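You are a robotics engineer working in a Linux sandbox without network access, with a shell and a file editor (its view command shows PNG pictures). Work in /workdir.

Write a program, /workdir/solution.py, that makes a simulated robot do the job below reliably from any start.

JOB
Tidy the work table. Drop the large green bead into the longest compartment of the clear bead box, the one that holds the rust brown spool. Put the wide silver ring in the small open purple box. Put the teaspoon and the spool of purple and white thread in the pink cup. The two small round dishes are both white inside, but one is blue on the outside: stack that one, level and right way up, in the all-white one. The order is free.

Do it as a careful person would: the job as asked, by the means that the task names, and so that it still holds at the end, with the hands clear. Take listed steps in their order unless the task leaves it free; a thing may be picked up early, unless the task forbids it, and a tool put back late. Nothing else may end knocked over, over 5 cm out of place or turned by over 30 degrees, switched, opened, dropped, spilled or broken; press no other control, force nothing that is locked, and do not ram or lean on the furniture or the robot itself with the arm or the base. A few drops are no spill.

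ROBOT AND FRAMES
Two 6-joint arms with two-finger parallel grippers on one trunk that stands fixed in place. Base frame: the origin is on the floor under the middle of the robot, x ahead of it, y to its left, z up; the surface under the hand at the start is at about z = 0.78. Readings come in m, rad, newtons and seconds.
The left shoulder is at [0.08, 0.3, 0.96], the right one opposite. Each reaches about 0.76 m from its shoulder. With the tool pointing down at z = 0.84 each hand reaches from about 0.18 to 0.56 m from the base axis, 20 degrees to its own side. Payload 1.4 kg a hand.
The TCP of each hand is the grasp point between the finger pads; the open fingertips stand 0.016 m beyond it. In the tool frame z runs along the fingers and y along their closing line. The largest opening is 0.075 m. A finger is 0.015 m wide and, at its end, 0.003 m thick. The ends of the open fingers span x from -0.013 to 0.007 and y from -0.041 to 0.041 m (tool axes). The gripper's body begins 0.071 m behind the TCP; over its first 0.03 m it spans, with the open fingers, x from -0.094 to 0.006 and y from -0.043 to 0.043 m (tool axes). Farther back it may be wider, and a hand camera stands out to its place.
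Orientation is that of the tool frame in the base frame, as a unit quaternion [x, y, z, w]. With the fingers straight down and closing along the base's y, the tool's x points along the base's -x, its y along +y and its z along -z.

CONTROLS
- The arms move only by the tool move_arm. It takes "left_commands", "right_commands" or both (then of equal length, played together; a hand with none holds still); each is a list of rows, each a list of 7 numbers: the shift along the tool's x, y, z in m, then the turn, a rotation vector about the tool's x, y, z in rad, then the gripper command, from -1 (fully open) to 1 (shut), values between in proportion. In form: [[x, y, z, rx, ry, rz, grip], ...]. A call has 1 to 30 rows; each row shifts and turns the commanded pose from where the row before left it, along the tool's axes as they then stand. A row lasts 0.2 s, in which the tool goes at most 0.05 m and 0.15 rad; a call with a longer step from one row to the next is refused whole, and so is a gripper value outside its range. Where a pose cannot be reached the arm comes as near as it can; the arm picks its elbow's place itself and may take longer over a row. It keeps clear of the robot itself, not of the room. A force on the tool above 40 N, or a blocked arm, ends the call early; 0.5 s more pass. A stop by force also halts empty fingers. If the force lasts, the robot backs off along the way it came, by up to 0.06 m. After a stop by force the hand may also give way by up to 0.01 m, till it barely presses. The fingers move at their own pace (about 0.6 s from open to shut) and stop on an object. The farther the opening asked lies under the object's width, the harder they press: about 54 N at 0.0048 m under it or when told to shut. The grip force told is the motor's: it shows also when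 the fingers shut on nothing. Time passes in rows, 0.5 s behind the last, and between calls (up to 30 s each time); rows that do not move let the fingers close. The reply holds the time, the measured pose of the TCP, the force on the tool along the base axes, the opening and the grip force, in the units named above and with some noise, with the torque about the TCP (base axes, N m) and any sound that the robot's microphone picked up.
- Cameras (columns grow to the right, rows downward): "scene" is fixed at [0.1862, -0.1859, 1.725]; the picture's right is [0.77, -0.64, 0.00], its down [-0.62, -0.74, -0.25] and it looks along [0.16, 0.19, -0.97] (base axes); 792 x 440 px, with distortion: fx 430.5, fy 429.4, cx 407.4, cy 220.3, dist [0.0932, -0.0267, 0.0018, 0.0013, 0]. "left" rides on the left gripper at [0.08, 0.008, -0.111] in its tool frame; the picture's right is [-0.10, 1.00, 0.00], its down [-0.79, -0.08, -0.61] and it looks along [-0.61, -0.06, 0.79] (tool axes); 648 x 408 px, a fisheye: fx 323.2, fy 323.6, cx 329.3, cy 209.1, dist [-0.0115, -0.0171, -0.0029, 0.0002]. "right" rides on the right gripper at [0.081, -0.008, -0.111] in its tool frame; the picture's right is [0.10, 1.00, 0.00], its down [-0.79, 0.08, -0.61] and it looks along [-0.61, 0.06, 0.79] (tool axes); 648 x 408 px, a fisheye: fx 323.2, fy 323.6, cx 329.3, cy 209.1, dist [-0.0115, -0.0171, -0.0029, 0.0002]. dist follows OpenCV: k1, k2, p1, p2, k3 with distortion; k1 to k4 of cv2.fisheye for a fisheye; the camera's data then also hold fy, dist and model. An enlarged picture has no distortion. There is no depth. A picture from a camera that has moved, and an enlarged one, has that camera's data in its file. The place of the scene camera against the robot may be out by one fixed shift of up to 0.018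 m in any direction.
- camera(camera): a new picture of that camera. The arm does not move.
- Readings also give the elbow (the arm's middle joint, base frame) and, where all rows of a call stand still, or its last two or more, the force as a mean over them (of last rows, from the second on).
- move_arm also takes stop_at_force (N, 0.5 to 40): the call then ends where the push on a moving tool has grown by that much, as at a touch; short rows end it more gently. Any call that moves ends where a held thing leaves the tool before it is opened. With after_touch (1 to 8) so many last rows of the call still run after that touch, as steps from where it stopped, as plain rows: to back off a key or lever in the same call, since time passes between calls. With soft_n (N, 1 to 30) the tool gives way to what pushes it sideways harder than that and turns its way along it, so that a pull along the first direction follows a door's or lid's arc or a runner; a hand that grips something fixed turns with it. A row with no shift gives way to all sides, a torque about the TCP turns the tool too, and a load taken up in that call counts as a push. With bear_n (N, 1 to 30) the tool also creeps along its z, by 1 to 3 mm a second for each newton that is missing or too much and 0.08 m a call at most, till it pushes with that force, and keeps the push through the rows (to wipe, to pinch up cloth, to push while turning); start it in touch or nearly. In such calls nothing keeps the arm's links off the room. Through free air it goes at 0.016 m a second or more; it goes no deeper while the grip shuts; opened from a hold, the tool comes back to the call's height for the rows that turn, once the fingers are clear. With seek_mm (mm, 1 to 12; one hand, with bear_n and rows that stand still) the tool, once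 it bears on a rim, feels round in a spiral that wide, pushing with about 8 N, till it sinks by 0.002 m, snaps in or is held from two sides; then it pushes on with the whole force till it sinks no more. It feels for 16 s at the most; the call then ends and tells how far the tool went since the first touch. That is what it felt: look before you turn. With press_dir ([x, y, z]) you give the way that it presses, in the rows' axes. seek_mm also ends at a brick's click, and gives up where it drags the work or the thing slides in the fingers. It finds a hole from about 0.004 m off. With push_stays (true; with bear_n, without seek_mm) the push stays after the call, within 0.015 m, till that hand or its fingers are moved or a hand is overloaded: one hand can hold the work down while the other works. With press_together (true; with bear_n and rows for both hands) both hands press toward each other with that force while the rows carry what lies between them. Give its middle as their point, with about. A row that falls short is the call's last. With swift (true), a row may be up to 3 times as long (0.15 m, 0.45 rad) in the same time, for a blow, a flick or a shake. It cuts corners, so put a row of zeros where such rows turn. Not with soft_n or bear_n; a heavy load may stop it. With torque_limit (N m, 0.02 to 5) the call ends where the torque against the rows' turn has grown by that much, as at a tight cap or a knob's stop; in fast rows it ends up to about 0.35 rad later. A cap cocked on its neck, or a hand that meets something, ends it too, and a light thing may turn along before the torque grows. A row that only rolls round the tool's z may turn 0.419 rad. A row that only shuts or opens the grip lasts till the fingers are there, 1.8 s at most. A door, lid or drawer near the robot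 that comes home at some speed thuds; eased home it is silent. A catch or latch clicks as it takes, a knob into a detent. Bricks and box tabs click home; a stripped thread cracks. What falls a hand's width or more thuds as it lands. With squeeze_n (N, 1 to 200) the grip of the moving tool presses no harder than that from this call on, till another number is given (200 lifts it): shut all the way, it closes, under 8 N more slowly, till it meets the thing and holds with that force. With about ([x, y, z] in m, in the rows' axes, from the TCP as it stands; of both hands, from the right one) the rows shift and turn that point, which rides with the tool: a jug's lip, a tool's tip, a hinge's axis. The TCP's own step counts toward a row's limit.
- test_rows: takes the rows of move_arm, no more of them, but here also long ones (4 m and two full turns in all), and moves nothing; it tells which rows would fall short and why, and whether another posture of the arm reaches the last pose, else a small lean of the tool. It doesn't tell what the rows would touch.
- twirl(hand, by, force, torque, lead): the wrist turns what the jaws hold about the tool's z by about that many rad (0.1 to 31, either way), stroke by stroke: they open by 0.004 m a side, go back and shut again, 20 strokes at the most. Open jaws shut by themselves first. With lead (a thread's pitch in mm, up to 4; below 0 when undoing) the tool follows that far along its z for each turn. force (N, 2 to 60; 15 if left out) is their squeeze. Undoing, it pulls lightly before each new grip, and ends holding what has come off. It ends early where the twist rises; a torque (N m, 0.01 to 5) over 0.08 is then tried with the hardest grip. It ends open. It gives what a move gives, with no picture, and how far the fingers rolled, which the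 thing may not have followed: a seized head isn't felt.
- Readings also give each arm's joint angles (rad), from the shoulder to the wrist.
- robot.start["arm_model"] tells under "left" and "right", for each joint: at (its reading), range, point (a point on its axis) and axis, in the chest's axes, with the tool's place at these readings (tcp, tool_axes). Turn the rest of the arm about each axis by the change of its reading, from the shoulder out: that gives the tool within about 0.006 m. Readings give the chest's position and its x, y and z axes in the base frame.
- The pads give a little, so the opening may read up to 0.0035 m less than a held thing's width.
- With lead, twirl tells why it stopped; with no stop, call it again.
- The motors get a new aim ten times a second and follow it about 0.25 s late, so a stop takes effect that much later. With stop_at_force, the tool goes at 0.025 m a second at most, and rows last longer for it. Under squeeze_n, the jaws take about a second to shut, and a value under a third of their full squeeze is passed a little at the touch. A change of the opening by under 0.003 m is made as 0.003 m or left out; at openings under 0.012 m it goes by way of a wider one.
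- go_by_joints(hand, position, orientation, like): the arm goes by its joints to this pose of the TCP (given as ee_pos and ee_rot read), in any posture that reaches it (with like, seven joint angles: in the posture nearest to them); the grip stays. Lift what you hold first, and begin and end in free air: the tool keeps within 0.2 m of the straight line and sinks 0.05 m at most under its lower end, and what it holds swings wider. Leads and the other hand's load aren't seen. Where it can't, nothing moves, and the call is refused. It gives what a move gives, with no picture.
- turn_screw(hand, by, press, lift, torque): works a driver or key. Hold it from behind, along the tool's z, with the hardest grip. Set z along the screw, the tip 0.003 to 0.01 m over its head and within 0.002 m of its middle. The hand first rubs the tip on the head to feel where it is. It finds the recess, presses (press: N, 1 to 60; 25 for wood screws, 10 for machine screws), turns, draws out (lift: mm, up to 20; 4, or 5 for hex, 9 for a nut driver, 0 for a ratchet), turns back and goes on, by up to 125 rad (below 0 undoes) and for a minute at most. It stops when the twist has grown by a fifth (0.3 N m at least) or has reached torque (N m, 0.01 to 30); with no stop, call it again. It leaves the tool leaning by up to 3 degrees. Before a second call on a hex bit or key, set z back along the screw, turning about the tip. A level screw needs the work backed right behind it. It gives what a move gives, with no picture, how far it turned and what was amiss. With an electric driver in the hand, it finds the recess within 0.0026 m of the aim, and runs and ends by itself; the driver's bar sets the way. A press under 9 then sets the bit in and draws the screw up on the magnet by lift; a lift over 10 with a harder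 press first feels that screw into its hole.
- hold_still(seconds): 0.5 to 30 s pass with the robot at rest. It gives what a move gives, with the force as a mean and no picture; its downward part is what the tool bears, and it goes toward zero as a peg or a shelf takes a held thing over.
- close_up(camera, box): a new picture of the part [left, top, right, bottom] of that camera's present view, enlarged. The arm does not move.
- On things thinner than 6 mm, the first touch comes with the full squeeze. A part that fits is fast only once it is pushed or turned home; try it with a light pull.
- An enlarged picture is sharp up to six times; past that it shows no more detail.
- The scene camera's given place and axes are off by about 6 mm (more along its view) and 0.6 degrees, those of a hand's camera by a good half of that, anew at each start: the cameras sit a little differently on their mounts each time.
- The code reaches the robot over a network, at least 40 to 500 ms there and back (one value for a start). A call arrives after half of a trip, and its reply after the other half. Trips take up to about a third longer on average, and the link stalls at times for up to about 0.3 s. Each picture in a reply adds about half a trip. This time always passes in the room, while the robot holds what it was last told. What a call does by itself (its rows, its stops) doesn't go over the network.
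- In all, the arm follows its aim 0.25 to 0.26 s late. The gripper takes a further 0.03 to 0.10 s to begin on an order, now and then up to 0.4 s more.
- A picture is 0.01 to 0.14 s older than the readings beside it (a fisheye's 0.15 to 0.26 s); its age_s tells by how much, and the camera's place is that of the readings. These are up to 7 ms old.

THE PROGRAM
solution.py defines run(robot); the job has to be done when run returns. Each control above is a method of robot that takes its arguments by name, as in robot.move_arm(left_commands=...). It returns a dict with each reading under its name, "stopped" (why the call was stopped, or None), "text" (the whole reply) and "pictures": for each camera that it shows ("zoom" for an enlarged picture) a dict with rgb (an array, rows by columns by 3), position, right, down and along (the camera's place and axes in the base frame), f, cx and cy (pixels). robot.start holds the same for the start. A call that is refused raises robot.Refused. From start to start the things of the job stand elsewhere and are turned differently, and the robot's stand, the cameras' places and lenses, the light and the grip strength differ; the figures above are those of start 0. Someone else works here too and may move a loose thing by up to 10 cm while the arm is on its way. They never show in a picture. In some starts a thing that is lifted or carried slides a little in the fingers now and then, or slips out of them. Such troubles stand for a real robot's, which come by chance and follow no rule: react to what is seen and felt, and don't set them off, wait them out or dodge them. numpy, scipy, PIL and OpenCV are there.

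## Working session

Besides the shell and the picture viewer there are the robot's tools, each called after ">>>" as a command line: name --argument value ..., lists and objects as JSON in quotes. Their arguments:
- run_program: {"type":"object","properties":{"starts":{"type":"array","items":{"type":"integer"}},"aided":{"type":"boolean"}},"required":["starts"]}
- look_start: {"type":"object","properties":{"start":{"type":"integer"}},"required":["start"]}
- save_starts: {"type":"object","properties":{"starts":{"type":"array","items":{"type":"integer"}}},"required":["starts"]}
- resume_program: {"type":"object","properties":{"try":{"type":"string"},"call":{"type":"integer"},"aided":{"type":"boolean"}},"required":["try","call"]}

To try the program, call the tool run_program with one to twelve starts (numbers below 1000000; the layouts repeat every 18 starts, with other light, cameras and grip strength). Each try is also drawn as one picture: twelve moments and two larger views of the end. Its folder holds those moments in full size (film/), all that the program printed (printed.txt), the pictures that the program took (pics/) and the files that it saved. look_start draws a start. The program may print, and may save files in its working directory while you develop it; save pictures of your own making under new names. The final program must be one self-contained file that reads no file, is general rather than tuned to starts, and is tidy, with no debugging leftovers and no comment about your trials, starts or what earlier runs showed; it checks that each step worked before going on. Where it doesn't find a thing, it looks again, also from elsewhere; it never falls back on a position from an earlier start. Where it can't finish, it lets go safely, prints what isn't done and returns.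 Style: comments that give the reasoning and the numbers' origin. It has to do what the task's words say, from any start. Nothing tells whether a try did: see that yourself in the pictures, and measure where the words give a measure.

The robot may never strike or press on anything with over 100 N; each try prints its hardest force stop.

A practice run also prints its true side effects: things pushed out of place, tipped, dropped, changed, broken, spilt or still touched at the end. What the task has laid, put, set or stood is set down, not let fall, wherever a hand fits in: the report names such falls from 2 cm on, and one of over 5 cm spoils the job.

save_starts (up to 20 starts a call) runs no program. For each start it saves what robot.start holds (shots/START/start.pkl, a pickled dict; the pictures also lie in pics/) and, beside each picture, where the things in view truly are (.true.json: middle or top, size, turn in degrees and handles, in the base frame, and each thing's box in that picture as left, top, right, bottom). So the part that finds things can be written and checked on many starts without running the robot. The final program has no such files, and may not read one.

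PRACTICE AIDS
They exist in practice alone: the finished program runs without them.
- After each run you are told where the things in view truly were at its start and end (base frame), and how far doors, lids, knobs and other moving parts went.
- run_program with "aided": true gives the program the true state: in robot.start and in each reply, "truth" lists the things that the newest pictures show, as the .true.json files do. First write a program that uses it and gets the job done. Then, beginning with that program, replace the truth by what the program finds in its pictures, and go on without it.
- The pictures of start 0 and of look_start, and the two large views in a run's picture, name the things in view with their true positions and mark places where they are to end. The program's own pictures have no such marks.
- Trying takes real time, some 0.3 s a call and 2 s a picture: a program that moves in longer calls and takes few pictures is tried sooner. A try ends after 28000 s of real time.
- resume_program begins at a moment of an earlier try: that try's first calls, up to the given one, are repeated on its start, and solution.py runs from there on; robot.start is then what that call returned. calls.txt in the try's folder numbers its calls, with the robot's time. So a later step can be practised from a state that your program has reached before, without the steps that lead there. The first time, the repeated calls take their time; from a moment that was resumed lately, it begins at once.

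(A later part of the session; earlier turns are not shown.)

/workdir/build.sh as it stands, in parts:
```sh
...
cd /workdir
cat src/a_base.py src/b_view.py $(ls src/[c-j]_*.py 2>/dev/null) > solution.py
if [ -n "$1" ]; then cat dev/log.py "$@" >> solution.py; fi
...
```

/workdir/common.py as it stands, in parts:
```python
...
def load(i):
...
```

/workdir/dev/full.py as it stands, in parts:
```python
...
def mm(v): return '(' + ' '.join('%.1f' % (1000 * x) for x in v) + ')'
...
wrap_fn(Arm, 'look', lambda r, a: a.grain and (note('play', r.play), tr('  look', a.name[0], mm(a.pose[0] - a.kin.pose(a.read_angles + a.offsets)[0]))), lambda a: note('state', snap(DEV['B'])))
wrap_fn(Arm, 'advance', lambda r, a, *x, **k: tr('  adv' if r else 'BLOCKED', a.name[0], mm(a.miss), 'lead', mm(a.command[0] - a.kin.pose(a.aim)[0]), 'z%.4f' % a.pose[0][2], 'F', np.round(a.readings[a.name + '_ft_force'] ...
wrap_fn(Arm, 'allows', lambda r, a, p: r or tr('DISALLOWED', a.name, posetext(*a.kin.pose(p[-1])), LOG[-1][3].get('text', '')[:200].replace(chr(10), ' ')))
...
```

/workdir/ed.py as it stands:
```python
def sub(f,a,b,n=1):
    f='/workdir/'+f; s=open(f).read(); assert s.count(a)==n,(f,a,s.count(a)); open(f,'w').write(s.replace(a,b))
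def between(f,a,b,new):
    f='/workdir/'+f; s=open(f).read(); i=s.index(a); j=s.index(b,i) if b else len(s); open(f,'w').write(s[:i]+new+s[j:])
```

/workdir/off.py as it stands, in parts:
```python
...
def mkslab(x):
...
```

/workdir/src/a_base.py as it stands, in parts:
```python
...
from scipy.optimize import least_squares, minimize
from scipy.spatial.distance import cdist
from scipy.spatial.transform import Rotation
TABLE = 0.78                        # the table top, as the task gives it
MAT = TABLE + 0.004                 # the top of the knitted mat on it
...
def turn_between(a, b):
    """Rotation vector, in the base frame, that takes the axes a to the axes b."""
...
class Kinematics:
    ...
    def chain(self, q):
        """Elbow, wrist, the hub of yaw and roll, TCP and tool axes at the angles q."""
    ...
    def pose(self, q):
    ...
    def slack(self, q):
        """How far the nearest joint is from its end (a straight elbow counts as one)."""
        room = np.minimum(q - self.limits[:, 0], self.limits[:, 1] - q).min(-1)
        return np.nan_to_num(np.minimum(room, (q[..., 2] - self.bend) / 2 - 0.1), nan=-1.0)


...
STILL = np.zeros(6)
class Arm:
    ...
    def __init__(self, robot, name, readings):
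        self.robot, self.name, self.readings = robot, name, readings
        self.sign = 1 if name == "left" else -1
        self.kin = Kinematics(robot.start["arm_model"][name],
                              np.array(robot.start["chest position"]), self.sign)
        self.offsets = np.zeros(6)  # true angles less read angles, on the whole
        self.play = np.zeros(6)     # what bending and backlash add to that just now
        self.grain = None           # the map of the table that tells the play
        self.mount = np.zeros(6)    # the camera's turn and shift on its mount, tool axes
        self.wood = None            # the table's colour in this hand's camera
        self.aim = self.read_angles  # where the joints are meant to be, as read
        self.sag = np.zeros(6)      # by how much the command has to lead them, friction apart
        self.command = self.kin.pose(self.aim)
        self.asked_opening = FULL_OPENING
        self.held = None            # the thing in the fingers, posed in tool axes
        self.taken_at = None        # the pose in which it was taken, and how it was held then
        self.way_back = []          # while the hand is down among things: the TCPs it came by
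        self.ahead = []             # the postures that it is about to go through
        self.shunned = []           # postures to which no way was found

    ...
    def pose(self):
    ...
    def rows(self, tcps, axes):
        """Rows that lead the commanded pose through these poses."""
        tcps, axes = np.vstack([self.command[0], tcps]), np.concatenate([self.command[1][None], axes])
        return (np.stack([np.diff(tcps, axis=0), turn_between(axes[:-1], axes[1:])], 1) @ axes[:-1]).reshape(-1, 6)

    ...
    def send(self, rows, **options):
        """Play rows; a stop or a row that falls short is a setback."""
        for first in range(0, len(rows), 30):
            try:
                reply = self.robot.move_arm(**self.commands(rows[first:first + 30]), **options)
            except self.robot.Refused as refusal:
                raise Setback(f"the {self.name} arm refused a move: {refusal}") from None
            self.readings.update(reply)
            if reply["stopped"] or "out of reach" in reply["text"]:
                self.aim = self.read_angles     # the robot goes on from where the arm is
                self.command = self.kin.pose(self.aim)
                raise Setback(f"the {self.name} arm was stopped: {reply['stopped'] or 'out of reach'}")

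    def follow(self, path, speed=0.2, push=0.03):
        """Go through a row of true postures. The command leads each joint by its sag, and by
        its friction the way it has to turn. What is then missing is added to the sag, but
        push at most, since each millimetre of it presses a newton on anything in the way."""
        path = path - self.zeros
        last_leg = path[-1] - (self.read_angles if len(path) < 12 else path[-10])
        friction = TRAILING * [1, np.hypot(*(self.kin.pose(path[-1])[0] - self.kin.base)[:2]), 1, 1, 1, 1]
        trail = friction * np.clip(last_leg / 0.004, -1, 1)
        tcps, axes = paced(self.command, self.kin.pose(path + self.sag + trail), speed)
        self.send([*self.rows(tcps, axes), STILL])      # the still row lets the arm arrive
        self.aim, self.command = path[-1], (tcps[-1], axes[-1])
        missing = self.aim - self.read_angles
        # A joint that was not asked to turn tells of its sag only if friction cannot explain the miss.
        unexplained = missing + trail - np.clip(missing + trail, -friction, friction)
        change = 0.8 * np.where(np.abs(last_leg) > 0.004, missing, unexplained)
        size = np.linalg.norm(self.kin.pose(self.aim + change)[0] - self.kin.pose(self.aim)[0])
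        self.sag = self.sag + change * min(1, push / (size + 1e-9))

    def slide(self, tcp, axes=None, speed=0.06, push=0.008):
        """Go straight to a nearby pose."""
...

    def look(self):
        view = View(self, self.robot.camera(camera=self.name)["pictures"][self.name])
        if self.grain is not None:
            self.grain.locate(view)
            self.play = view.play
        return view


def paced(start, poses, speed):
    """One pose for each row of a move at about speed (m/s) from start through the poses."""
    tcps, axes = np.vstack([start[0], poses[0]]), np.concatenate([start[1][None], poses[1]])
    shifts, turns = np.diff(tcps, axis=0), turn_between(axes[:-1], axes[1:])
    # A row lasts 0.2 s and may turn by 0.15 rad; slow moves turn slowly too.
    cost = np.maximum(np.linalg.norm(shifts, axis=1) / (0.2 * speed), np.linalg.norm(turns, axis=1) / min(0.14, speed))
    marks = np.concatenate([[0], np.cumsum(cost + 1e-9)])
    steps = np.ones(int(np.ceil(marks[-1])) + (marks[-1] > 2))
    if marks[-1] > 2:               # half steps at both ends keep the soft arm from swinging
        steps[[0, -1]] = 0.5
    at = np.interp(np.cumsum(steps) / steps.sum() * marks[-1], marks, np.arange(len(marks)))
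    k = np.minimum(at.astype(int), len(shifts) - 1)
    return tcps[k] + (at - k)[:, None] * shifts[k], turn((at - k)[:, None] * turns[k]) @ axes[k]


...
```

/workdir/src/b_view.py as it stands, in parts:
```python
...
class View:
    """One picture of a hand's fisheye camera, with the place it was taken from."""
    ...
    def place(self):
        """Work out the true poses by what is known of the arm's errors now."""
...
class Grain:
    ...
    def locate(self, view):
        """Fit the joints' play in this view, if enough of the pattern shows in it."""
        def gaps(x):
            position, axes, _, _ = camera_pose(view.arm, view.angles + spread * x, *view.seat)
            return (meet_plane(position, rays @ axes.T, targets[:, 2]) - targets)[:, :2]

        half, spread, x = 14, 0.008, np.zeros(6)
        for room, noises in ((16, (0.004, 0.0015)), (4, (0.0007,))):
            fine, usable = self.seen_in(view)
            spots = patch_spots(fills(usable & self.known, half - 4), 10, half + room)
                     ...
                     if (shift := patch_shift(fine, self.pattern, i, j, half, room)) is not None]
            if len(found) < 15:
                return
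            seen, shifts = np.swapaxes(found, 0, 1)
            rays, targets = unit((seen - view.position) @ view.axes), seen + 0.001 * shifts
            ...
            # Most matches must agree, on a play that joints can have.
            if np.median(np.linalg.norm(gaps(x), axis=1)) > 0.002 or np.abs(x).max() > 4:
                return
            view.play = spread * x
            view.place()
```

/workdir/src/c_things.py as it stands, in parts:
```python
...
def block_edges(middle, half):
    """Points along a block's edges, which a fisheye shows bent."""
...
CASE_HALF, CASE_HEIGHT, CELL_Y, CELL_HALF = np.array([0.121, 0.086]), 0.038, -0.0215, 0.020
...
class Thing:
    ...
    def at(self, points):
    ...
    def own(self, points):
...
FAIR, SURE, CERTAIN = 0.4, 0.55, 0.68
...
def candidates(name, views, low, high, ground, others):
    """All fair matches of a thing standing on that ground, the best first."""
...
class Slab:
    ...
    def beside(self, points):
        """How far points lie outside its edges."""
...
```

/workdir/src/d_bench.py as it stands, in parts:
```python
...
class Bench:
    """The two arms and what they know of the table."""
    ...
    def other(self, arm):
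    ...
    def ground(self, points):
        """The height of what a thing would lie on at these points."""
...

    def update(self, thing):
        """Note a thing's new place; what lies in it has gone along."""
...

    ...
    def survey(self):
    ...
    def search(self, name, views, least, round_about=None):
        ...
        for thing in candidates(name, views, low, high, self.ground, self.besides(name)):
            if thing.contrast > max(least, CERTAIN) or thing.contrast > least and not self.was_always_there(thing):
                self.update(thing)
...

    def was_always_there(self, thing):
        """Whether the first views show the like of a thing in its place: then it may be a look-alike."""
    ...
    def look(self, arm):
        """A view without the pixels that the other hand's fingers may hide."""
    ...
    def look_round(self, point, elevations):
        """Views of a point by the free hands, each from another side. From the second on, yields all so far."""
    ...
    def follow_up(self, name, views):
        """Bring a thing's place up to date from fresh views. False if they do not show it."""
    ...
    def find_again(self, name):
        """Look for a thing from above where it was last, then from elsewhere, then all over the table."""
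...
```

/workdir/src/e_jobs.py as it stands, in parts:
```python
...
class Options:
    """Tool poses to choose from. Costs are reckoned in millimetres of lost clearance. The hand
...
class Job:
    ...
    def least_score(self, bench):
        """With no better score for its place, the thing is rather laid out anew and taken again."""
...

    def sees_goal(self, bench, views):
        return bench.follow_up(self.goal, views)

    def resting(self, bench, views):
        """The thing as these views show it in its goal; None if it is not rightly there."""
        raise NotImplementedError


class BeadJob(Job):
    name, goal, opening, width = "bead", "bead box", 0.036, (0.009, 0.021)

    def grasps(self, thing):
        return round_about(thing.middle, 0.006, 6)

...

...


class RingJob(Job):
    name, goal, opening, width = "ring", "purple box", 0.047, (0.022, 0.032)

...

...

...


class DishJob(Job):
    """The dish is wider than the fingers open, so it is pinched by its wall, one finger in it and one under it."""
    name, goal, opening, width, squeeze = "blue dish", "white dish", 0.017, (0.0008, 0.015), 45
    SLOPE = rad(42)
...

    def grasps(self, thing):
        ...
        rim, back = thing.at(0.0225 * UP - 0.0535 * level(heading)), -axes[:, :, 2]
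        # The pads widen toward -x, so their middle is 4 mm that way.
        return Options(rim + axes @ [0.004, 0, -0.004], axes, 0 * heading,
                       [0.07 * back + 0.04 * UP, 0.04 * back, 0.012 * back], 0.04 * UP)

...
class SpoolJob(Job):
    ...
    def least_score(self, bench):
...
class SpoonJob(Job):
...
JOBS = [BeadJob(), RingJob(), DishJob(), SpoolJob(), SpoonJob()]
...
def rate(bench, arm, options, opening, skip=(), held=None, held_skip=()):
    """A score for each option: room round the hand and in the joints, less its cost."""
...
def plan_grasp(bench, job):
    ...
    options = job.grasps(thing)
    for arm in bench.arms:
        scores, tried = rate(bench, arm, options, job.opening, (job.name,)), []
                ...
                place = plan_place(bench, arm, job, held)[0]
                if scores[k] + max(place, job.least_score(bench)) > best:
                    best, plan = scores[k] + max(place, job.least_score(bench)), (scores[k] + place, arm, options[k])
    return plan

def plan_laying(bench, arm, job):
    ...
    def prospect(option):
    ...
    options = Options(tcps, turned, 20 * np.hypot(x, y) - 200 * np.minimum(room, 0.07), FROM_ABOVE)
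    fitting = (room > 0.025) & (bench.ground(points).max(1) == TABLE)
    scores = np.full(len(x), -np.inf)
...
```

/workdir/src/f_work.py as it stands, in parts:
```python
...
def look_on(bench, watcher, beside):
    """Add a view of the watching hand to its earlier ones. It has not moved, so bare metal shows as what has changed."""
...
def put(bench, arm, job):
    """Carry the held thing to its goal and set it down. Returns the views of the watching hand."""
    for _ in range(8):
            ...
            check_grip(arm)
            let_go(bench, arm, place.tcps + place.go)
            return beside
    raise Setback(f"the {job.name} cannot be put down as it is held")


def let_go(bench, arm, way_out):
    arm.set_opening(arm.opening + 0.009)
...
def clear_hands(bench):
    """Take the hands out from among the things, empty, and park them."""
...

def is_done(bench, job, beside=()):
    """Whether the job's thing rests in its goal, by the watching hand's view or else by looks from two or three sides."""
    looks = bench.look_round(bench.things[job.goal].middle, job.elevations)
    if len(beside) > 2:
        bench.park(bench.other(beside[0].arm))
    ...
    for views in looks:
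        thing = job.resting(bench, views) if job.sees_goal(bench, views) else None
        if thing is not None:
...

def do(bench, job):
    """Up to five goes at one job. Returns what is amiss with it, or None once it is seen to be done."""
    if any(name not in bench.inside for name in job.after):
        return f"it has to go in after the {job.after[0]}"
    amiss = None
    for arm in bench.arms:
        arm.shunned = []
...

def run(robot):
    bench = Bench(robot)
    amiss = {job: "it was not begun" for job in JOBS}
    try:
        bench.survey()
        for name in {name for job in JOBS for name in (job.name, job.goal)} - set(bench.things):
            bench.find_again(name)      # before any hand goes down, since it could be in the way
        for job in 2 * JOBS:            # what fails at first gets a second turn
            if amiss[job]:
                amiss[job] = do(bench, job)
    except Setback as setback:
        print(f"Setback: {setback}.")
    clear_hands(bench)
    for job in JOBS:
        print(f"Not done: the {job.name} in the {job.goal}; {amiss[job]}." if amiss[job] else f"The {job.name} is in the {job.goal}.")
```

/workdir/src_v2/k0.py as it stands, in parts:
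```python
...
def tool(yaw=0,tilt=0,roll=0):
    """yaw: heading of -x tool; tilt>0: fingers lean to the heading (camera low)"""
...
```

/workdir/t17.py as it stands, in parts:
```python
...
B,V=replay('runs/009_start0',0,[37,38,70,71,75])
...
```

View /workdir/v/s.png

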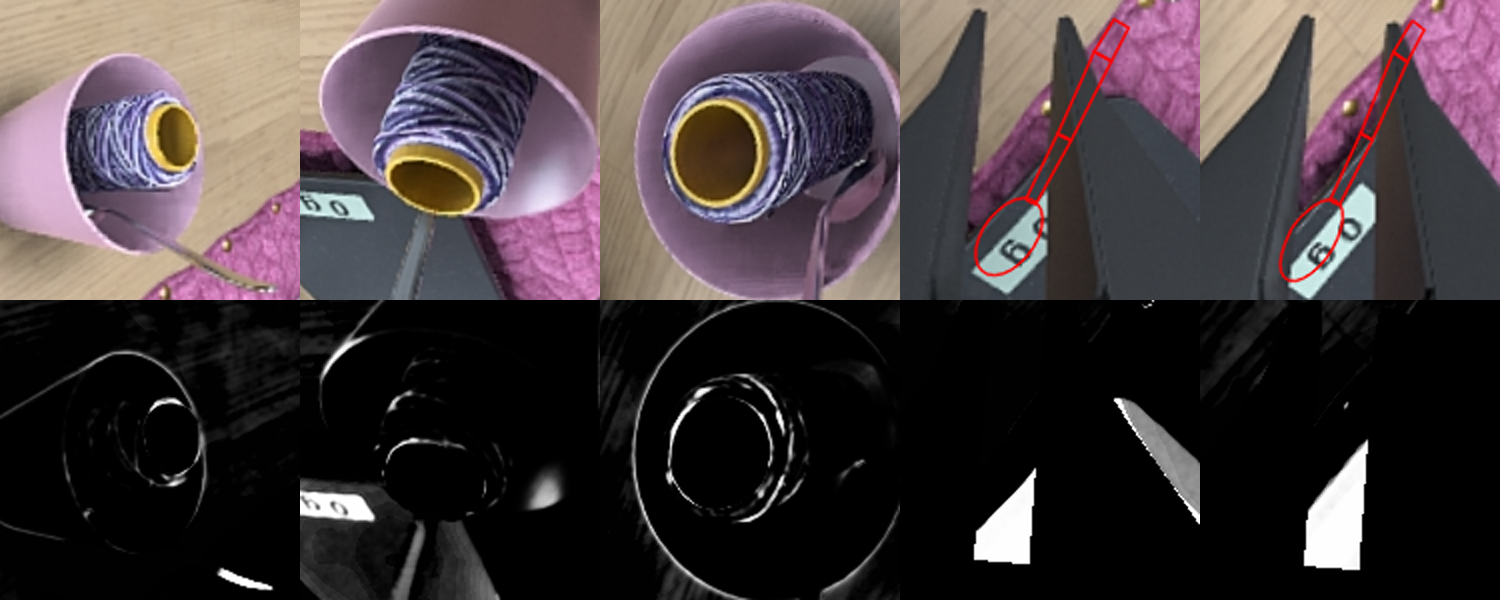

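```bash
cd /workdir && cat > e2.py <<'E'
from ed import *
# command kept as joint angles
sub('src/a_base.py',"        self.command = self.kin.pose(self.aim)\n        self.asked","        self.command = self.aim     # the angles of the pose that was last commanded\n        self.asked")
sub('src/a_base.py','''        tcps, axes = np.vstack([self.command[0], tcps]), np.concatenate([self.command[1][None], axes])
        return (np.stack([np.diff(tcps, axis=0), turn_between(axes[:-1], axes[1:])], 1) @ axes[:-1]).reshape(-1, 6)''',
'''        tcp, tool = self.kin.pose(self.command)
        tcps, axes = np.vstack([tcp, tcps]), np.concatenate([tool[None], axes])
        return (np.stack([np.diff(tcps, axis=0), turn_between(axes[:-1], axes[1:])], 1) @ axes[:-1]).reshape(-1, 6)''')
sub('src/a_base.py','''                self.aim = self.read_angles     # the robot goes on from where the arm is
                self.command = self.kin.pose(self.aim)
''','''                self.aim = self.command = self.read_angles      # the robot goes on from where the arm is
''')
sub('src/a_base.py','''        tcps, axes = paced(self.command, self.kin.pose(path + self.sag + trail), speed)
        self.send([*self.rows(tcps, axes), STILL])      # the still row lets the arm arrive
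        self.aim, self.command = path[-1], (tcps[-1], axes[-1])
''','''        commanded = np.vstack([self.command, path + self.sag + trail])
        self.send([*self.rows(*paced(*self.kin.pose(commanded), speed)), STILL])    # the still row lets the arm arrive
        self.aim, self.command = path[-1], commanded[-1]
''')
sub('src/a_base.py','''def paced(start, poses, speed):
    """One pose for each row of a move at about speed (m/s) from start through the poses."""
    tcps, axes = np.vstack([start[0], poses[0]]), np.concatenate([start[1][None], poses[1]])
''','''def paced(tcps, axes, speed):
    """One pose for each row of a move at about speed (m/s) from the first of these poses through the rest."""
''')
sub('src/a_base.py','''        """How far the nearest joint is from its end (a straight elbow counts as one)."""''',
'''        """How far the nearest joint is from its end. An elbow 0.35 rad from straight counts
        as one, since the hand is slow to settle there and lies far from where it is read."""''')
sub('src/a_base.py','(q[..., 2] - self.bend) / 2 - 0.1)','(q[..., 2] - self.bend - 0.35) / 2)')
between('src/a_base.py','    def look(self):','def paced','''    def look(self):
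        """A picture, placed by the table's grain. If that is not found in it, the hand may not yet have been at rest."""
        for pause in ([], [STILL] * 4):
            self.send(pause)
            view = View(self, self.robot.camera(camera=self.name)["pictures"][self.name])
            if self.grain is None or self.grain.locate(view):
                break
        self.play = view.play
        return view


''')
sub('src/b_view.py','''        """Fit the joints' play in this view, if enough of the pattern shows in it."""''','''        """Fit the joints' play in this view. False if too little of the pattern shows in it."""''')
sub('src/b_view.py','''            if len(found) < 15:
                return
''','''            if len(found) < 15:
                return False
''')
sub('src/b_view.py','''np.abs(x).max() > 4:
                return
            view.play = spread * x
            view.place()''','''np.abs(x).max() > 4:
                return False
            view.play = spread * x
            view.place()
        return True''')
# dish grasp
sub('src/e_jobs.py','"blue dish", "white dish", 0.017,','"blue dish", "white dish", 0.02,')
sub('src/e_jobs.py','''        # The pads widen toward -x, so their middle is 4 mm that way.
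        return Options(rim + axes @ [0.004, 0, -0.004], axes, 0 * heading,''','''        # The pads widen toward -x, so their middle is 4 mm that way. Under the rim the wall reads
        # 11 mm thick, most of it outside the rim's line, so the fingers keep 3.5 mm that way.
        return Options(rim + axes @ [0.004, 0, -0.004] - 0.0035 * np.sign(axes[:, 2:, 1]) * axes[:, :, 1], axes, 0 * heading,''')
# stricter search
sub('src/d_bench.py','''            if thing.contrast > max(least, CERTAIN) or thing.contrast > least and not self.was_always_there(thing):''',
'''            match = thing.contrast * min(1, thing.seen / 0.8)   # a part of a look-alike matches all too easily
            if match > max(least, CERTAIN) or match > least and not self.was_always_there(thing):''')
# bead check
sub('src/e_jobs.py','''    def sees_goal(self, bench, views):
        return bench.follow_up(self.goal, views)
''','''    def spot(self, bench):
        """Where to look for the thing once it is in its goal."""
        return bench.things[self.goal].middle

    def sees_goal(self, bench, views):
        return bench.follow_up(self.goal, views)
''')
between('src/e_jobs.py','''    def resting(self, bench, views):
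        case = bench.things[self.goal]''','class RingJob','''    def spot(self, bench):
        return bench.things[self.goal].at(np.array([0.06, CELL_Y, 0.01]))

    def resting(self, bench, views):
        """The walls may hide it from some sides, so each view is tried by itself."""
        case = bench.things[self.goal]
        floor = case.at(np.array([0, CELL_Y, 0.002]))
        half = np.abs(case.axes[:2, :2]) @ [CASE_HALF[0], CELL_HALF]
        for view in views:
            for thing in candidates(self.name, [view], floor[:2] - half, floor[:2] + half, lambda points: floor[2], []):
                x, y, _ = case.own(thing.middle)
                if abs(y - CELL_Y) < CELL_HALF - 0.003 and abs(x) < CASE_HALF[0]:
                    return thing
        return None


''')
sub('src/e_jobs.py','''"bead box", 0.036, (0.009, 0.021)
''','''"bead box", 0.036, (0.009, 0.021)
    elevations = (1.4, 1.1, 1.1)
''')
# relay
sub('src/e_jobs.py','''                if scores[k] + max(place, job.least_score(bench)) > best:
                    best, plan = scores[k] + max(place, job.least_score(bench)), (scores[k] + place, arm, options[k])''',
'''                total = scores[k] + max(place, job.least_score(bench) - 15)     # the detour has its own risks
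                if total > best:
                    best, plan = total, (scores[k] + place, arm, options[k])''')
between('src/e_jobs.py','    fitting = (room > 0.025)',None,'''    fitting = (room > 0.025) & (bench.ground(points).max(1) == TABLE) & bench.surely_table(points).all(1)
    scores = np.full(len(x), -np.inf)
    scores[fitting] = rate(bench, arm, options[fitting], job.opening)
    # The best spot for each way of turning it; the first with a good prospect will do.
    spots = [np.where(swing == angle, scores, -np.inf).argmax() for angle in np.unique(swing[np.isfinite(scores)])]
    best, plan = -np.inf, back
    for k in sorted(spots, key=lambda k: -scores[k]):
        if best < -8 and (score := prospect(options[k])) > best:
            best, plan = score, options[k]
    return plan

''')
sub('src/d_bench.py','''    def update(self, thing):''','''    def surely_table(self, points):
        """Whether points lie between the mat and the things as they first stood. The table's
        edges are hard to tell from the wooden floor, but they cannot run there."""
        corners = self.mat.middle + block_edges(0, [*self.mat.half, 0]) @ self.mat.axes.T
        edges = ConvexHull(np.concatenate([corners, *[thing.at(thing.shape.points) for thing in self.first_things]])[:, :2]).equations
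        return (points[..., :2] @ edges[:, :2].T + edges[:, 2]).max(-1) < 0

    def update(self, thing):''')
sub('src/a_base.py','from scipy.spatial.distance','from scipy.spatial import ConvexHull\nfrom scipy.spatial.distance')
# spoon check: the hand goes back to where the watcher first saw it
sub('src/f_work.py','''            let_go(bench, arm, place.tcps + place.go)
            return beside''','''            let_go(bench, arm, place.tcps + place.go)
            if len(beside) > 2:     # back where the watching hand first saw it, the hand is no change
                arm.slide(place.tcps + place.way[0])
                look_on(bench, bench.other(arm), beside)
                return beside[-1:]
            return []''')
sub('src/f_work.py','''Returns the views of the watching hand."""''','''Returns the watching hand's view of the outcome, if any."""''')
between('src/f_work.py','def is_done','        thing = job.resting','''def is_done(bench, job, beside=()):
    """Whether the job's thing rests in its goal, by the watching hand's view or else by looks from two or three sides."""
    for views in itertools.chain([beside] if beside else [], bench.look_round(job.spot(bench), job.elevations)):
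''')
sub('src/f_work.py','''def do(bench, job):
    """Up to five goes at one job. Returns what is amiss with it, or None once it is seen to be done."""''','''def do(bench, job, amiss):
    """Up to five goes at one job, given what was amiss with it before. Returns what still is, or None once it is seen to be done."""''')
sub('src/f_work.py','''    amiss = None
    for arm in bench.arms:''','''    for arm in bench.arms:''')
between('src/f_work.py','def run(robot):',None,'''def run(robot):
    bench, amiss = Bench(robot), {}
    try:
        bench.survey()
        for name in sorted({name for job in JOBS for name in (job.name, job.goal)} - set(bench.things)):
            bench.find_again(name)      # before any hand goes down, since it could be in the way
        for job in 2 * JOBS:            # what fails at first gets a second turn
            if job.name not in bench.inside:
                amiss[job] = do(bench, job, amiss.get(job))
    except Setback as setback:
        print(f"Setback: {setback}.")
    clear_hands(bench)
    for job in JOBS:
        if job.name in bench.inside:
            print(f"The {job.name} is in the {job.goal}.")
        else:
            print(f"Not done: the {job.name} in the {job.goal}; {amiss.get(job, 'the work broke off')}.")
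''')
sub('dev/full.py',"mm(a.command[0] - a.kin.pose(a.aim)[0])","mm(a.kin.pose(a.command)[0] - a.kin.pose(a.aim)[0])")
E
python3 e2.py && ./build.sh dev/full.py && cat plan_test.py
```

```text
2104 solution.py
exec(open('off.py').read())
from common import load
import copy
def describe(arm,o):
    z=o.axes[:,2]; q=arm.kin.solve(o.tcps,o.axes); f,r=B.clearances(arm,q[None],0.03 if not hasattr(describe,'op') else describe.op,describe.skip)
    return 'z%.3f h%d t%d camz%+.0f sl%.2f f%.0f r%.0f'%(o.tcps[2],np.degrees(heading_of(z)),np.degrees(np.arccos(np.clip(-z[2],-1,1))),1000*(o.axes@CAMERA_SEAT)[2],arm.slack(q),f[0]*1e3,r[0]*1e3)
def make(i):
    s,TT=load(i); T={}
    for c in TT: T.update({NAMES.get(k,k):v for k,v in TT[c].items()})
    B=Bench(Fake(s))
    for a in B.arms:
        q=posture(a,*PARKED); a.aim=q-a.zeros; a.readings[a.name+'_joint angles']=np.insert(a.aim,2,0)
    for n,k in TN.items():
        t=T[k]; p=pos(t).copy(); p[2]=t['foot_top_z'][0] if 'foot_top_z' in t else .784; R=turn(rad(t['yaw'])*UP) if SHAPES[n].period else np.eye(3)
        if n=='bead box': p=p-R@[0,CELL_Y,0]
        B.things[n]=Thing(n,p,R)
    c=B.things['blue dish'].position; B.scale=mkslab(dict(middle=c+[-.018,0,.0005],half=np.array([.11,.085]),axes=np.eye(3)))
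    lp=plane_points(REACH_LOW,REACH_HIGH,VOXEL,TABLE); P=lp[:,:,None]+np.arange(0,.18,VOXEL)[:,None]*UP-c*[1,1,0]
    taken=((np.hypot(P[...,0]-.03,P[...,1]+.205)<.076)&(P[...,2]<.9))|((abs(P[...,0]+.06)<.035)&(abs(P[...,1]+.205)<.04)&(P[...,2]<.84))
    B.clutter=distance_transform_edt(~taken)*VOXEL-VOXEL/2
    return B
for i in map(int,sys.argv[2:]):
    B=make(i)
    for job in JOBS:
        t=time.time()
        if job.name[:3] not in sys.argv[1] and sys.argv[1]!='all':
            if job.name=='spool':
                R=turn([0,-np.pi/2,0]); B.things['spool']=Thing('spool',B.things['cup'].at(np.array([.0,0,CUP_FLOOR+SPOOL_HALF]))-R@SHAPES['spool'].middle,R)
            elif job.name!='spoon': B.things.pop(job.name)
            continue
        tot,arm,g=plan_grasp(B,job)
        if g is None: print(i,job.name,'NO GRASP'); continue
        if tot<-500:
            arm.held=B.things.pop(job.name).into(g.tcps,g.axes); arm.taken_at=(g.tcps,g.axes,arm.held); o=plan_laying(B,arm,job)
            B.things[job.name]=th=arm.held.out_of(o.tcps,o.axes); arm.held=None; B.laid_anew.add(job.name)
            tot,arm,g2=plan_grasp(B,job); print(i,job.name,'RELAY',(o.tcps-g.tcps).round(2),np.degrees(turn_between(g.axes,o.axes)[2]).round(),round(tot)); g=g2
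        held=B.things[job.name].into(g.tcps,g.axes); sc,p=plan_place(B,arm,job,held)
        describe.skip=(job.name,); describe.op=job.opening; a=describe(arm,g); describe.op=job.width[1]+.006
        th=held.out_of(p.tcps,p.axes); low=th.at(th.shape.points)[:,2].min()
        print(i,job.name[:5],arm.name[0],a,'->',describe(arm,p),'low%.3f sc%.0f tot%.0f %.0fs'%(low,sc,tot,time.time()-t))
        B.things.pop(job.name)
        if job.name=='spool':
            R=turn([0,-np.pi/2,0]); B.things['spool']=Thing('spool',B.things['cup'].at(np.array([.0,0,CUP_FLOOR+SPOOL_HALF]))-R@SHAPES['spool'].middle,R)
```

```bash
cd /workdir && python3 - <<'E'
import pickle
S=pickle.load(open('runs/013_start7/bench.pkl','rb')); print(S['slabs'][0], S['things']['blue dish'][0])
from ed import *
sub('plan_test.py',"    lp=plane_points","    B.mat=mkslab(dict(middle=np.array([c[0]+.0,c[1]+.29,MAT]),half=np.array([.125,.39]),axes=np.eye(3))); B.first_things=list(B.things.values())\n    lp=plane_points")
E
(python3 plan_test.py all 0 1 2 3 4 5 6 7 8 > v/pa.txt 2>&1 & python3 plan_test.py all 9 10 11 12 13 14 15 16 17 > v/pb.txt 2>&1; wait); cat v/pa.txt v/pb.txt | grep -v -E "ring" | sort -s -k2,2
```

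```text
{'middle': array([0.75999999, 0.19000001, 0.784     ]), 'half': array([0.34900002, 0.14100001]), 'axes': array([[ 2.22044605e-16, -1.00000000e+00,  0.00000000e+00],
       [ 1.00000000e+00,  2.22044605e-16,  0.00000000e+00],
       [ 0.00000000e+00,  0.00000000e+00,  1.00000000e+00]])} [ 0.75697839 -0.08443224  0.80229879]
0 bead l z0.797 h0 t0 camz+111 sl0.56 f9 r51 -> z0.828 h-29 t48 camz+18 sl0.26 f6 r39 low0.814 sc-11 tot-5 6s
1 bead l z0.797 h0 t0 camz+111 sl0.26 f21 r24 -> z0.831 h-29 t54 camz+2 sl0.30 f7 r27 low0.818 sc-11 tot-7 7s
2 bead l z0.797 h0 t0 camz+111 sl0.38 f17 r55 -> z0.843 h0 t61 camz+40 sl0.09 f6 r25 low0.830 sc-24 tot-19 1s
3 bead l z0.798 h-59 t23 camz+69 sl0.43 f57 r55 -> z0.840 h-30 t61 camz-2 sl0.14 f8 r26 low0.826 sc-18 tot-15 2s
4 bead l z0.797 h0 t0 camz+111 sl0.60 f19 r55 -> z0.831 h-29 t54 camz+2 sl0.30 f7 r27 low0.818 sc-11 tot-6 7s
5 bead l z0.798 h-59 t23 camz+69 sl0.37 f70 r55 -> z0.830 h-29 t54 camz+2 sl0.14 f6 r26 low0.814 sc-13 tot-10 4s
6 bead l z0.797 h0 t0 camz+111 sl0.34 f33 r54 -> z0.831 h-29 t54 camz+2 sl0.30 f7 r27 low0.818 sc-11 tot-6 6s
7 bead l z0.798 h0 t34 camz+47 sl0.38 f16 r24 -> z0.845 h0 t62 camz-2 sl0.14 f8 r35 low0.830 sc-19 tot-17 2s
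8 bead l z0.797 h0 t0 camz+111 sl0.43 f18 r52 -> z0.842 h-14 t62 camz-2 sl0.18 f7 r29 low0.830 sc-19 tot-14 2s
9 bead l z0.797 h0 t0 camz+111 sl0.33 f8 r55 -> z0.831 h-29 t54 camz+2 sl0.14 f7 r27 low0.818 sc-14 tot-8 4s
10 bead l z0.797 h0 t0 camz+111 sl0.37 f26 r53 -> z0.842 h-14 t62 camz-2 sl0.18 f7 r27 low0.830 sc-19 tot-14 2s
11 bead l z0.797 h0 t0 camz+111 sl0.38 f42 r55 -> z0.828 h-29 t48 camz+18 sl0.26 f6 r39 low0.814 sc-11 tot-5 7s
12 bead l z0.797 h0 t0 camz+111 sl0.39 f15 r51 -> z0.825 h-45 t41 camz+44 sl0.23 f6 r36 low0.810 sc-9 tot-3 6s
13 bead l z0.798 h-14 t34 camz+47 sl0.23 f60 r32 -> z0.845 h-30 t61 camz+40 sl0.11 f6 r24 low0.830 sc-23 tot-24 0s
14 bead l z0.797 h0 t0 camz+111 sl0.37 f38 r55 -> z0.831 h-29 t54 camz+2 sl0.09 f7 r27 low0.818 sc-16 tot-10 3s
15 bead l z0.798 h-14 t24 camz+69 sl0.40 f13 r55 -> z0.830 h-29 t54 camz+2 sl0.10 f6 r26 low0.814 sc-15 tot-12 4s
16 bead r z0.797 h0 t0 camz+111 sl0.42 f20 r26 -> z0.821 h45 t41 camz+44 sl0.19 f5 r33 low0.806 sc-10 tot-4 10s
17 bead l z0.798 h-45 t24 camz+69 sl0.37 f27 r55 -> z0.845 h-30 t61 camz+40 sl0.11 f6 r23 low0.830 sc-23 tot-20 1s
0 blue  r z0.825 h15 t47 camz+74 sl0.54 f2 r35 -> z0.817 h74 t47 camz+74 sl0.70 f1 r27 low0.794 sc6 tot3 0s
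1 blue  r z0.825 h7 t48 camz+74 sl0.61 f2 r35 -> z0.817 h-14 t48 camz+74 sl0.36 f1 r41 low0.794 sc6 tot3 0s
2 blue  r z0.825 h0 t48 camz+74 sl0.27 f2 r35 -> z0.817 h-52 t48 camz+74 sl0.68 f1 r31 low0.794 sc6 tot3 0s
3 blue  r z0.825 h15 t47 camz+74 sl0.48 f2 r35 -> z0.817 h0 t47 camz+74 sl0.36 f1 r49 low0.794 sc6 tot3 0s
4 blue  r z0.825 h0 t48 camz+74 sl0.37 f2 r35 -> z0.817 h75 t48 camz+74 sl0.74 f1 r25 low0.794 sc6 tot3 0s
5 blue  r z0.825 h0 t48 camz+74 sl0.31 f2 r31 -> z0.817 h-15 t48 camz+74 sl0.37 f1 r49 low0.794 sc6 tot3 0s
6 blue  r z0.825 h7 t48 camz+74 sl0.50 f2 r35 -> z0.817 h67 t48 camz+74 sl0.52 f1 r26 low0.794 sc6 tot3 0s
7 blue  r z0.825 h7 t48 camz+74 sl0.25 f2 r35 -> z0.817 h-7 t48 camz+74 sl0.26 f1 r49 low0.794 sc6 tot3 0s
8 blue  r z0.825 h0 t48 camz+74 sl0.50 f2 r35 -> z0.817 h-22 t48 camz+74 sl0.37 f1 r38 low0.794 sc6 tot3 0s
9 blue  r z0.825 h7 t48 camz+74 sl0.43 f2 r29 -> z0.817 h30 t48 camz+74 sl0.36 f1 r49 low0.794 sc6 tot3 0s
10 blue  r z0.825 h22 t48 camz+74 sl0.43 f2 r29 -> z0.817 h0 t48 camz+74 sl0.35 f1 r49 low0.794 sc6 tot3 0s
11 blue  r z0.825 h22 t48 camz+74 sl0.58 f2 r35 -> z0.817 h22 t48 camz+74 sl0.34 f1 r49 low0.794 sc6 tot3 0s
12 blue  r z0.825 h15 t47 camz+74 sl0.61 f2 r26 -> z0.817 h60 t47 camz+74 sl0.61 f1 r37 low0.794 sc6 tot3 0s
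13 blue  r z0.825 h7 t48 camz+74 sl0.32 f2 r35 -> z0.817 h-37 t48 camz+74 sl0.78 f1 r27 low0.794 sc6 tot3 0s
14 blue  r z0.825 h0 t48 camz+74 sl0.45 f2 r35 -> z0.817 h-82 t48 camz+74 sl0.53 f1 r44 low0.794 sc6 tot3 0s
15 blue  r z0.825 h15 t48 camz+74 sl0.47 f2 r35 -> z0.817 h-90 t48 camz+74 sl0.43 f1 r48 low0.794 sc6 tot3 0s
16 blue  r z0.825 h29 t48 camz+74 sl0.66 f2 r25 -> z0.817 h105 t48 camz+74 sl0.40 f1 r26 low0.794 sc5 tot3 0s
17 blue  r z0.825 h22 t48 camz+74 sl0.33 f2 r35 -> z0.817 h-37 t48 camz+74 sl0.72 f1 r29 low0.794 sc6 tot3 0s
0 spool r z0.805 h-41 t27 camz+124 sl0.34 f21 r32 -> z0.857 h0 t64 camz-23 sl0.71 f6 r25 low0.787 sc-2 tot-2 6s
1 spool r z0.805 h-50 t27 camz+124 sl0.36 f11 r34 -> z0.857 h0 t64 camz-23 sl0.79 f6 r25 low0.787 sc-2 tot-2 7s
2 spool r z0.806 h48 t34 camz+47 sl0.61 f60 r32 -> z0.885 h-24 t56 camz+127 sl0.14 f9 r55 low0.802 sc-14 tot-10 1s
3 spool r z0.806 h104 t34 camz+137 sl0.57 f48 r27 -> z0.864 h-29 t55 camz-4 sl0.53 f9 r39 low0.787 sc3 tot7 5s
4 spool l z0.806 h-116 t26 camz+135 sl0.21 f21 r33 -> z0.862 h-89 t63 camz-21 sl0.56 f8 r33 low0.787 sc3 tot7 5s
5 spool r z0.806 h84 t34 camz+137 sl0.44 f183 r27 -> z0.864 h-29 t55 camz-4 sl0.51 f9 r53 low0.787 sc3 tot7 6s
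6 spool r z0.805 h120 t27 camz+124 sl0.53 f43 r40 -> z0.863 h-29 t64 camz-23 sl0.46 f8 r26 low0.787 sc0 tot0 4s
7 spool r z0.806 h-11 t22 camz+76 sl0.31 f42 r11 -> z0.891 h-29 t70 camz+113 sl0.25 f10 r41 low0.810 sc-13 tot-20 2s
8 spool r z0.806 h93 t34 camz+137 sl0.37 f38 r27 -> z0.864 h-45 t55 camz-4 sl0.59 f9 r53 low0.787 sc3 tot7 6s
9 spool r z0.806 h99 t19 camz+132 sl0.42 f18 r29 -> z0.863 h-29 t64 camz-23 sl0.48 f8 r32 low0.787 sc0 tot4 7s
10 spool l z0.805 h-23 t27 camz+124 sl0.19 f53 r32 -> z0.863 h-59 t64 camz-23 sl0.41 f8 r31 low0.787 sc0 tot-4 4s
11 spool l z0.805 h-129 t12 camz+119 sl0.30 f5 r7 -> z0.872 h-29 t70 camz-37 sl0.63 f8 r25 low0.796 sc-10 tot-25 3s
12 spool r z0.806 h144 t20 camz+77 sl0.27 f35 r9 -> z0.891 h-29 t70 camz+113 sl0.32 f10 r41 low0.810 sc-13 tot-17 3s
13 spool r z0.805 h4 t39 camz+34 sl0.76 f57 r32 -> z0.879 h90 t50 camz+133 sl0.44 f7 r44 low0.796 sc-4 tot0 4s
14 spool l z0.805 h-20 t27 camz+124 sl0.35 f242 r26 -> z0.863 h-89 t64 camz-23 sl0.44 f8 r31 low0.787 sc0 tot0 6s
15 spool r z0.805 h-2 t39 camz+34 sl0.70 f42 r35 -> z0.879 h-29 t50 camz+133 sl0.44 f7 r55 low0.796 sc-4 tot0 5s
16 spool r z0.806 h109 t22 camz+130 sl0.77 f8 r19 -> z0.863 h-29 t64 camz-23 sl0.43 f8 r26 low0.787 sc0 tot-1 4s
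17 spool r z0.806 h86 t19 camz+132 sl0.33 f24 r29 -> z0.863 h-15 t64 camz-23 sl0.60 f8 r32 low0.787 sc0 tot4 5s
0 spoon r z0.796 h-18 t7 camz+121 sl0.37 f44 r29 -> z0.890 h-14 t77 camz-53 sl0.45 f10 r26 low0.802 sc-2 tot1 2s
1 spoon l z0.795 h0 t0 camz+111 sl0.65 f29 r22 -> z0.899 h-105 t80 camz+98 sl0.15 f8 r35 low0.802 sc-7 tot-9 1s
2 spoon l z0.796 h-110 t26 camz+135 sl0.26 f49 r30 -> z0.893 h-75 t68 camz-33 sl0.42 f9 r51 low0.796 sc1 tot2 3s
3 spoon l z0.795 h-126 t12 camz+119 sl0.21 f36 r31 -> z0.890 h-90 t77 camz-53 sl0.40 f10 r26 low0.802 sc-2 tot-8 2s
4 spoon l z0.796 h58 t7 camz+121 sl0.64 f222 r27 -> z0.890 h-105 t77 camz-53 sl0.30 f10 r26 low0.802 sc-2 tot1 3s
5 spoon l z0.795 h-43 t39 camz+34 sl0.62 f161 r25 -> z0.890 h14 t55 camz+129 sl0.05 f11 r55 low0.796 sc-7 tot-4 2s
6 spoon l z0.796 h-121 t20 camz+132 sl0.44 f28 r34 -> z0.893 h-105 t75 camz-49 sl0.28 f10 r34 low0.796 sc1 tot2 3s
7 spoon l z0.796 h93 t8 camz+121 sl0.68 f29 r25 -> z0.890 h-90 t77 camz-53 sl0.38 f10 r26 low0.802 sc-2 tot1 2s
8 spoon l z0.796 h-21 t14 camz+94 sl0.27 f93 r55 -> z0.909 h-105 t85 camz-70 sl0.33 f26 r26 low0.810 sc-8 tot-20 0s
9 spoon l z0.796 h31 t14 camz+127 sl0.37 f225 r54 -> z0.893 h-90 t76 camz-51 sl0.47 f11 r31 low0.796 sc1 tot2 3s
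10 spoon r z0.795 h59 t39 camz+34 sl0.49 f207 r25 -> z0.905 h-45 t60 camz+125 sl0.28 f11 r55 low0.796 sc1 tot1 3s
11 spoon r z0.796 h95 t17 camz+125 sl0.25 f23 r25 -> z0.893 h-29 t76 camz-51 sl0.33 f11 r31 low0.796 sc1 tot-5 3s
12 spoon l z0.796 h-171 t8 camz+121 sl0.34 f31 r55 -> z0.890 h-105 t77 camz-53 sl0.38 f10 r26 low0.802 sc-2 tot-1 2s
13 spoon r z0.796 h-20 t27 camz+135 sl0.27 f20 r30 -> z0.893 h-45 t68 camz-33 sl0.37 f9 r51 low0.796 sc1 tot2 3s
14 spoon l z0.796 h-116 t14 camz+127 sl0.51 f22 r28 -> z0.893 h-90 t76 camz-51 sl0.42 f11 r31 low0.796 sc1 tot2 2s
15 spoon l z0.796 h-90 t14 camz+127 sl0.27 f8 r28 -> z0.893 h-90 t76 camz-51 sl0.47 f11 r31 low0.796 sc1 tot2 2s
16 spoon r z0.795 h95 t41 camz+33 sl0.57 f71 r24 -> z0.899 h-29 t45 camz+135 sl0.30 f8 r51 low0.796 sc0 tot-3 3s
17 spoon l z0.795 h-128 t12 camz+119 sl0.22 f23 r23 -> z0.890 h-45 t77 camz-53 sl0.62 f10 r26 low0.802 sc-2 tot-9 1s
```

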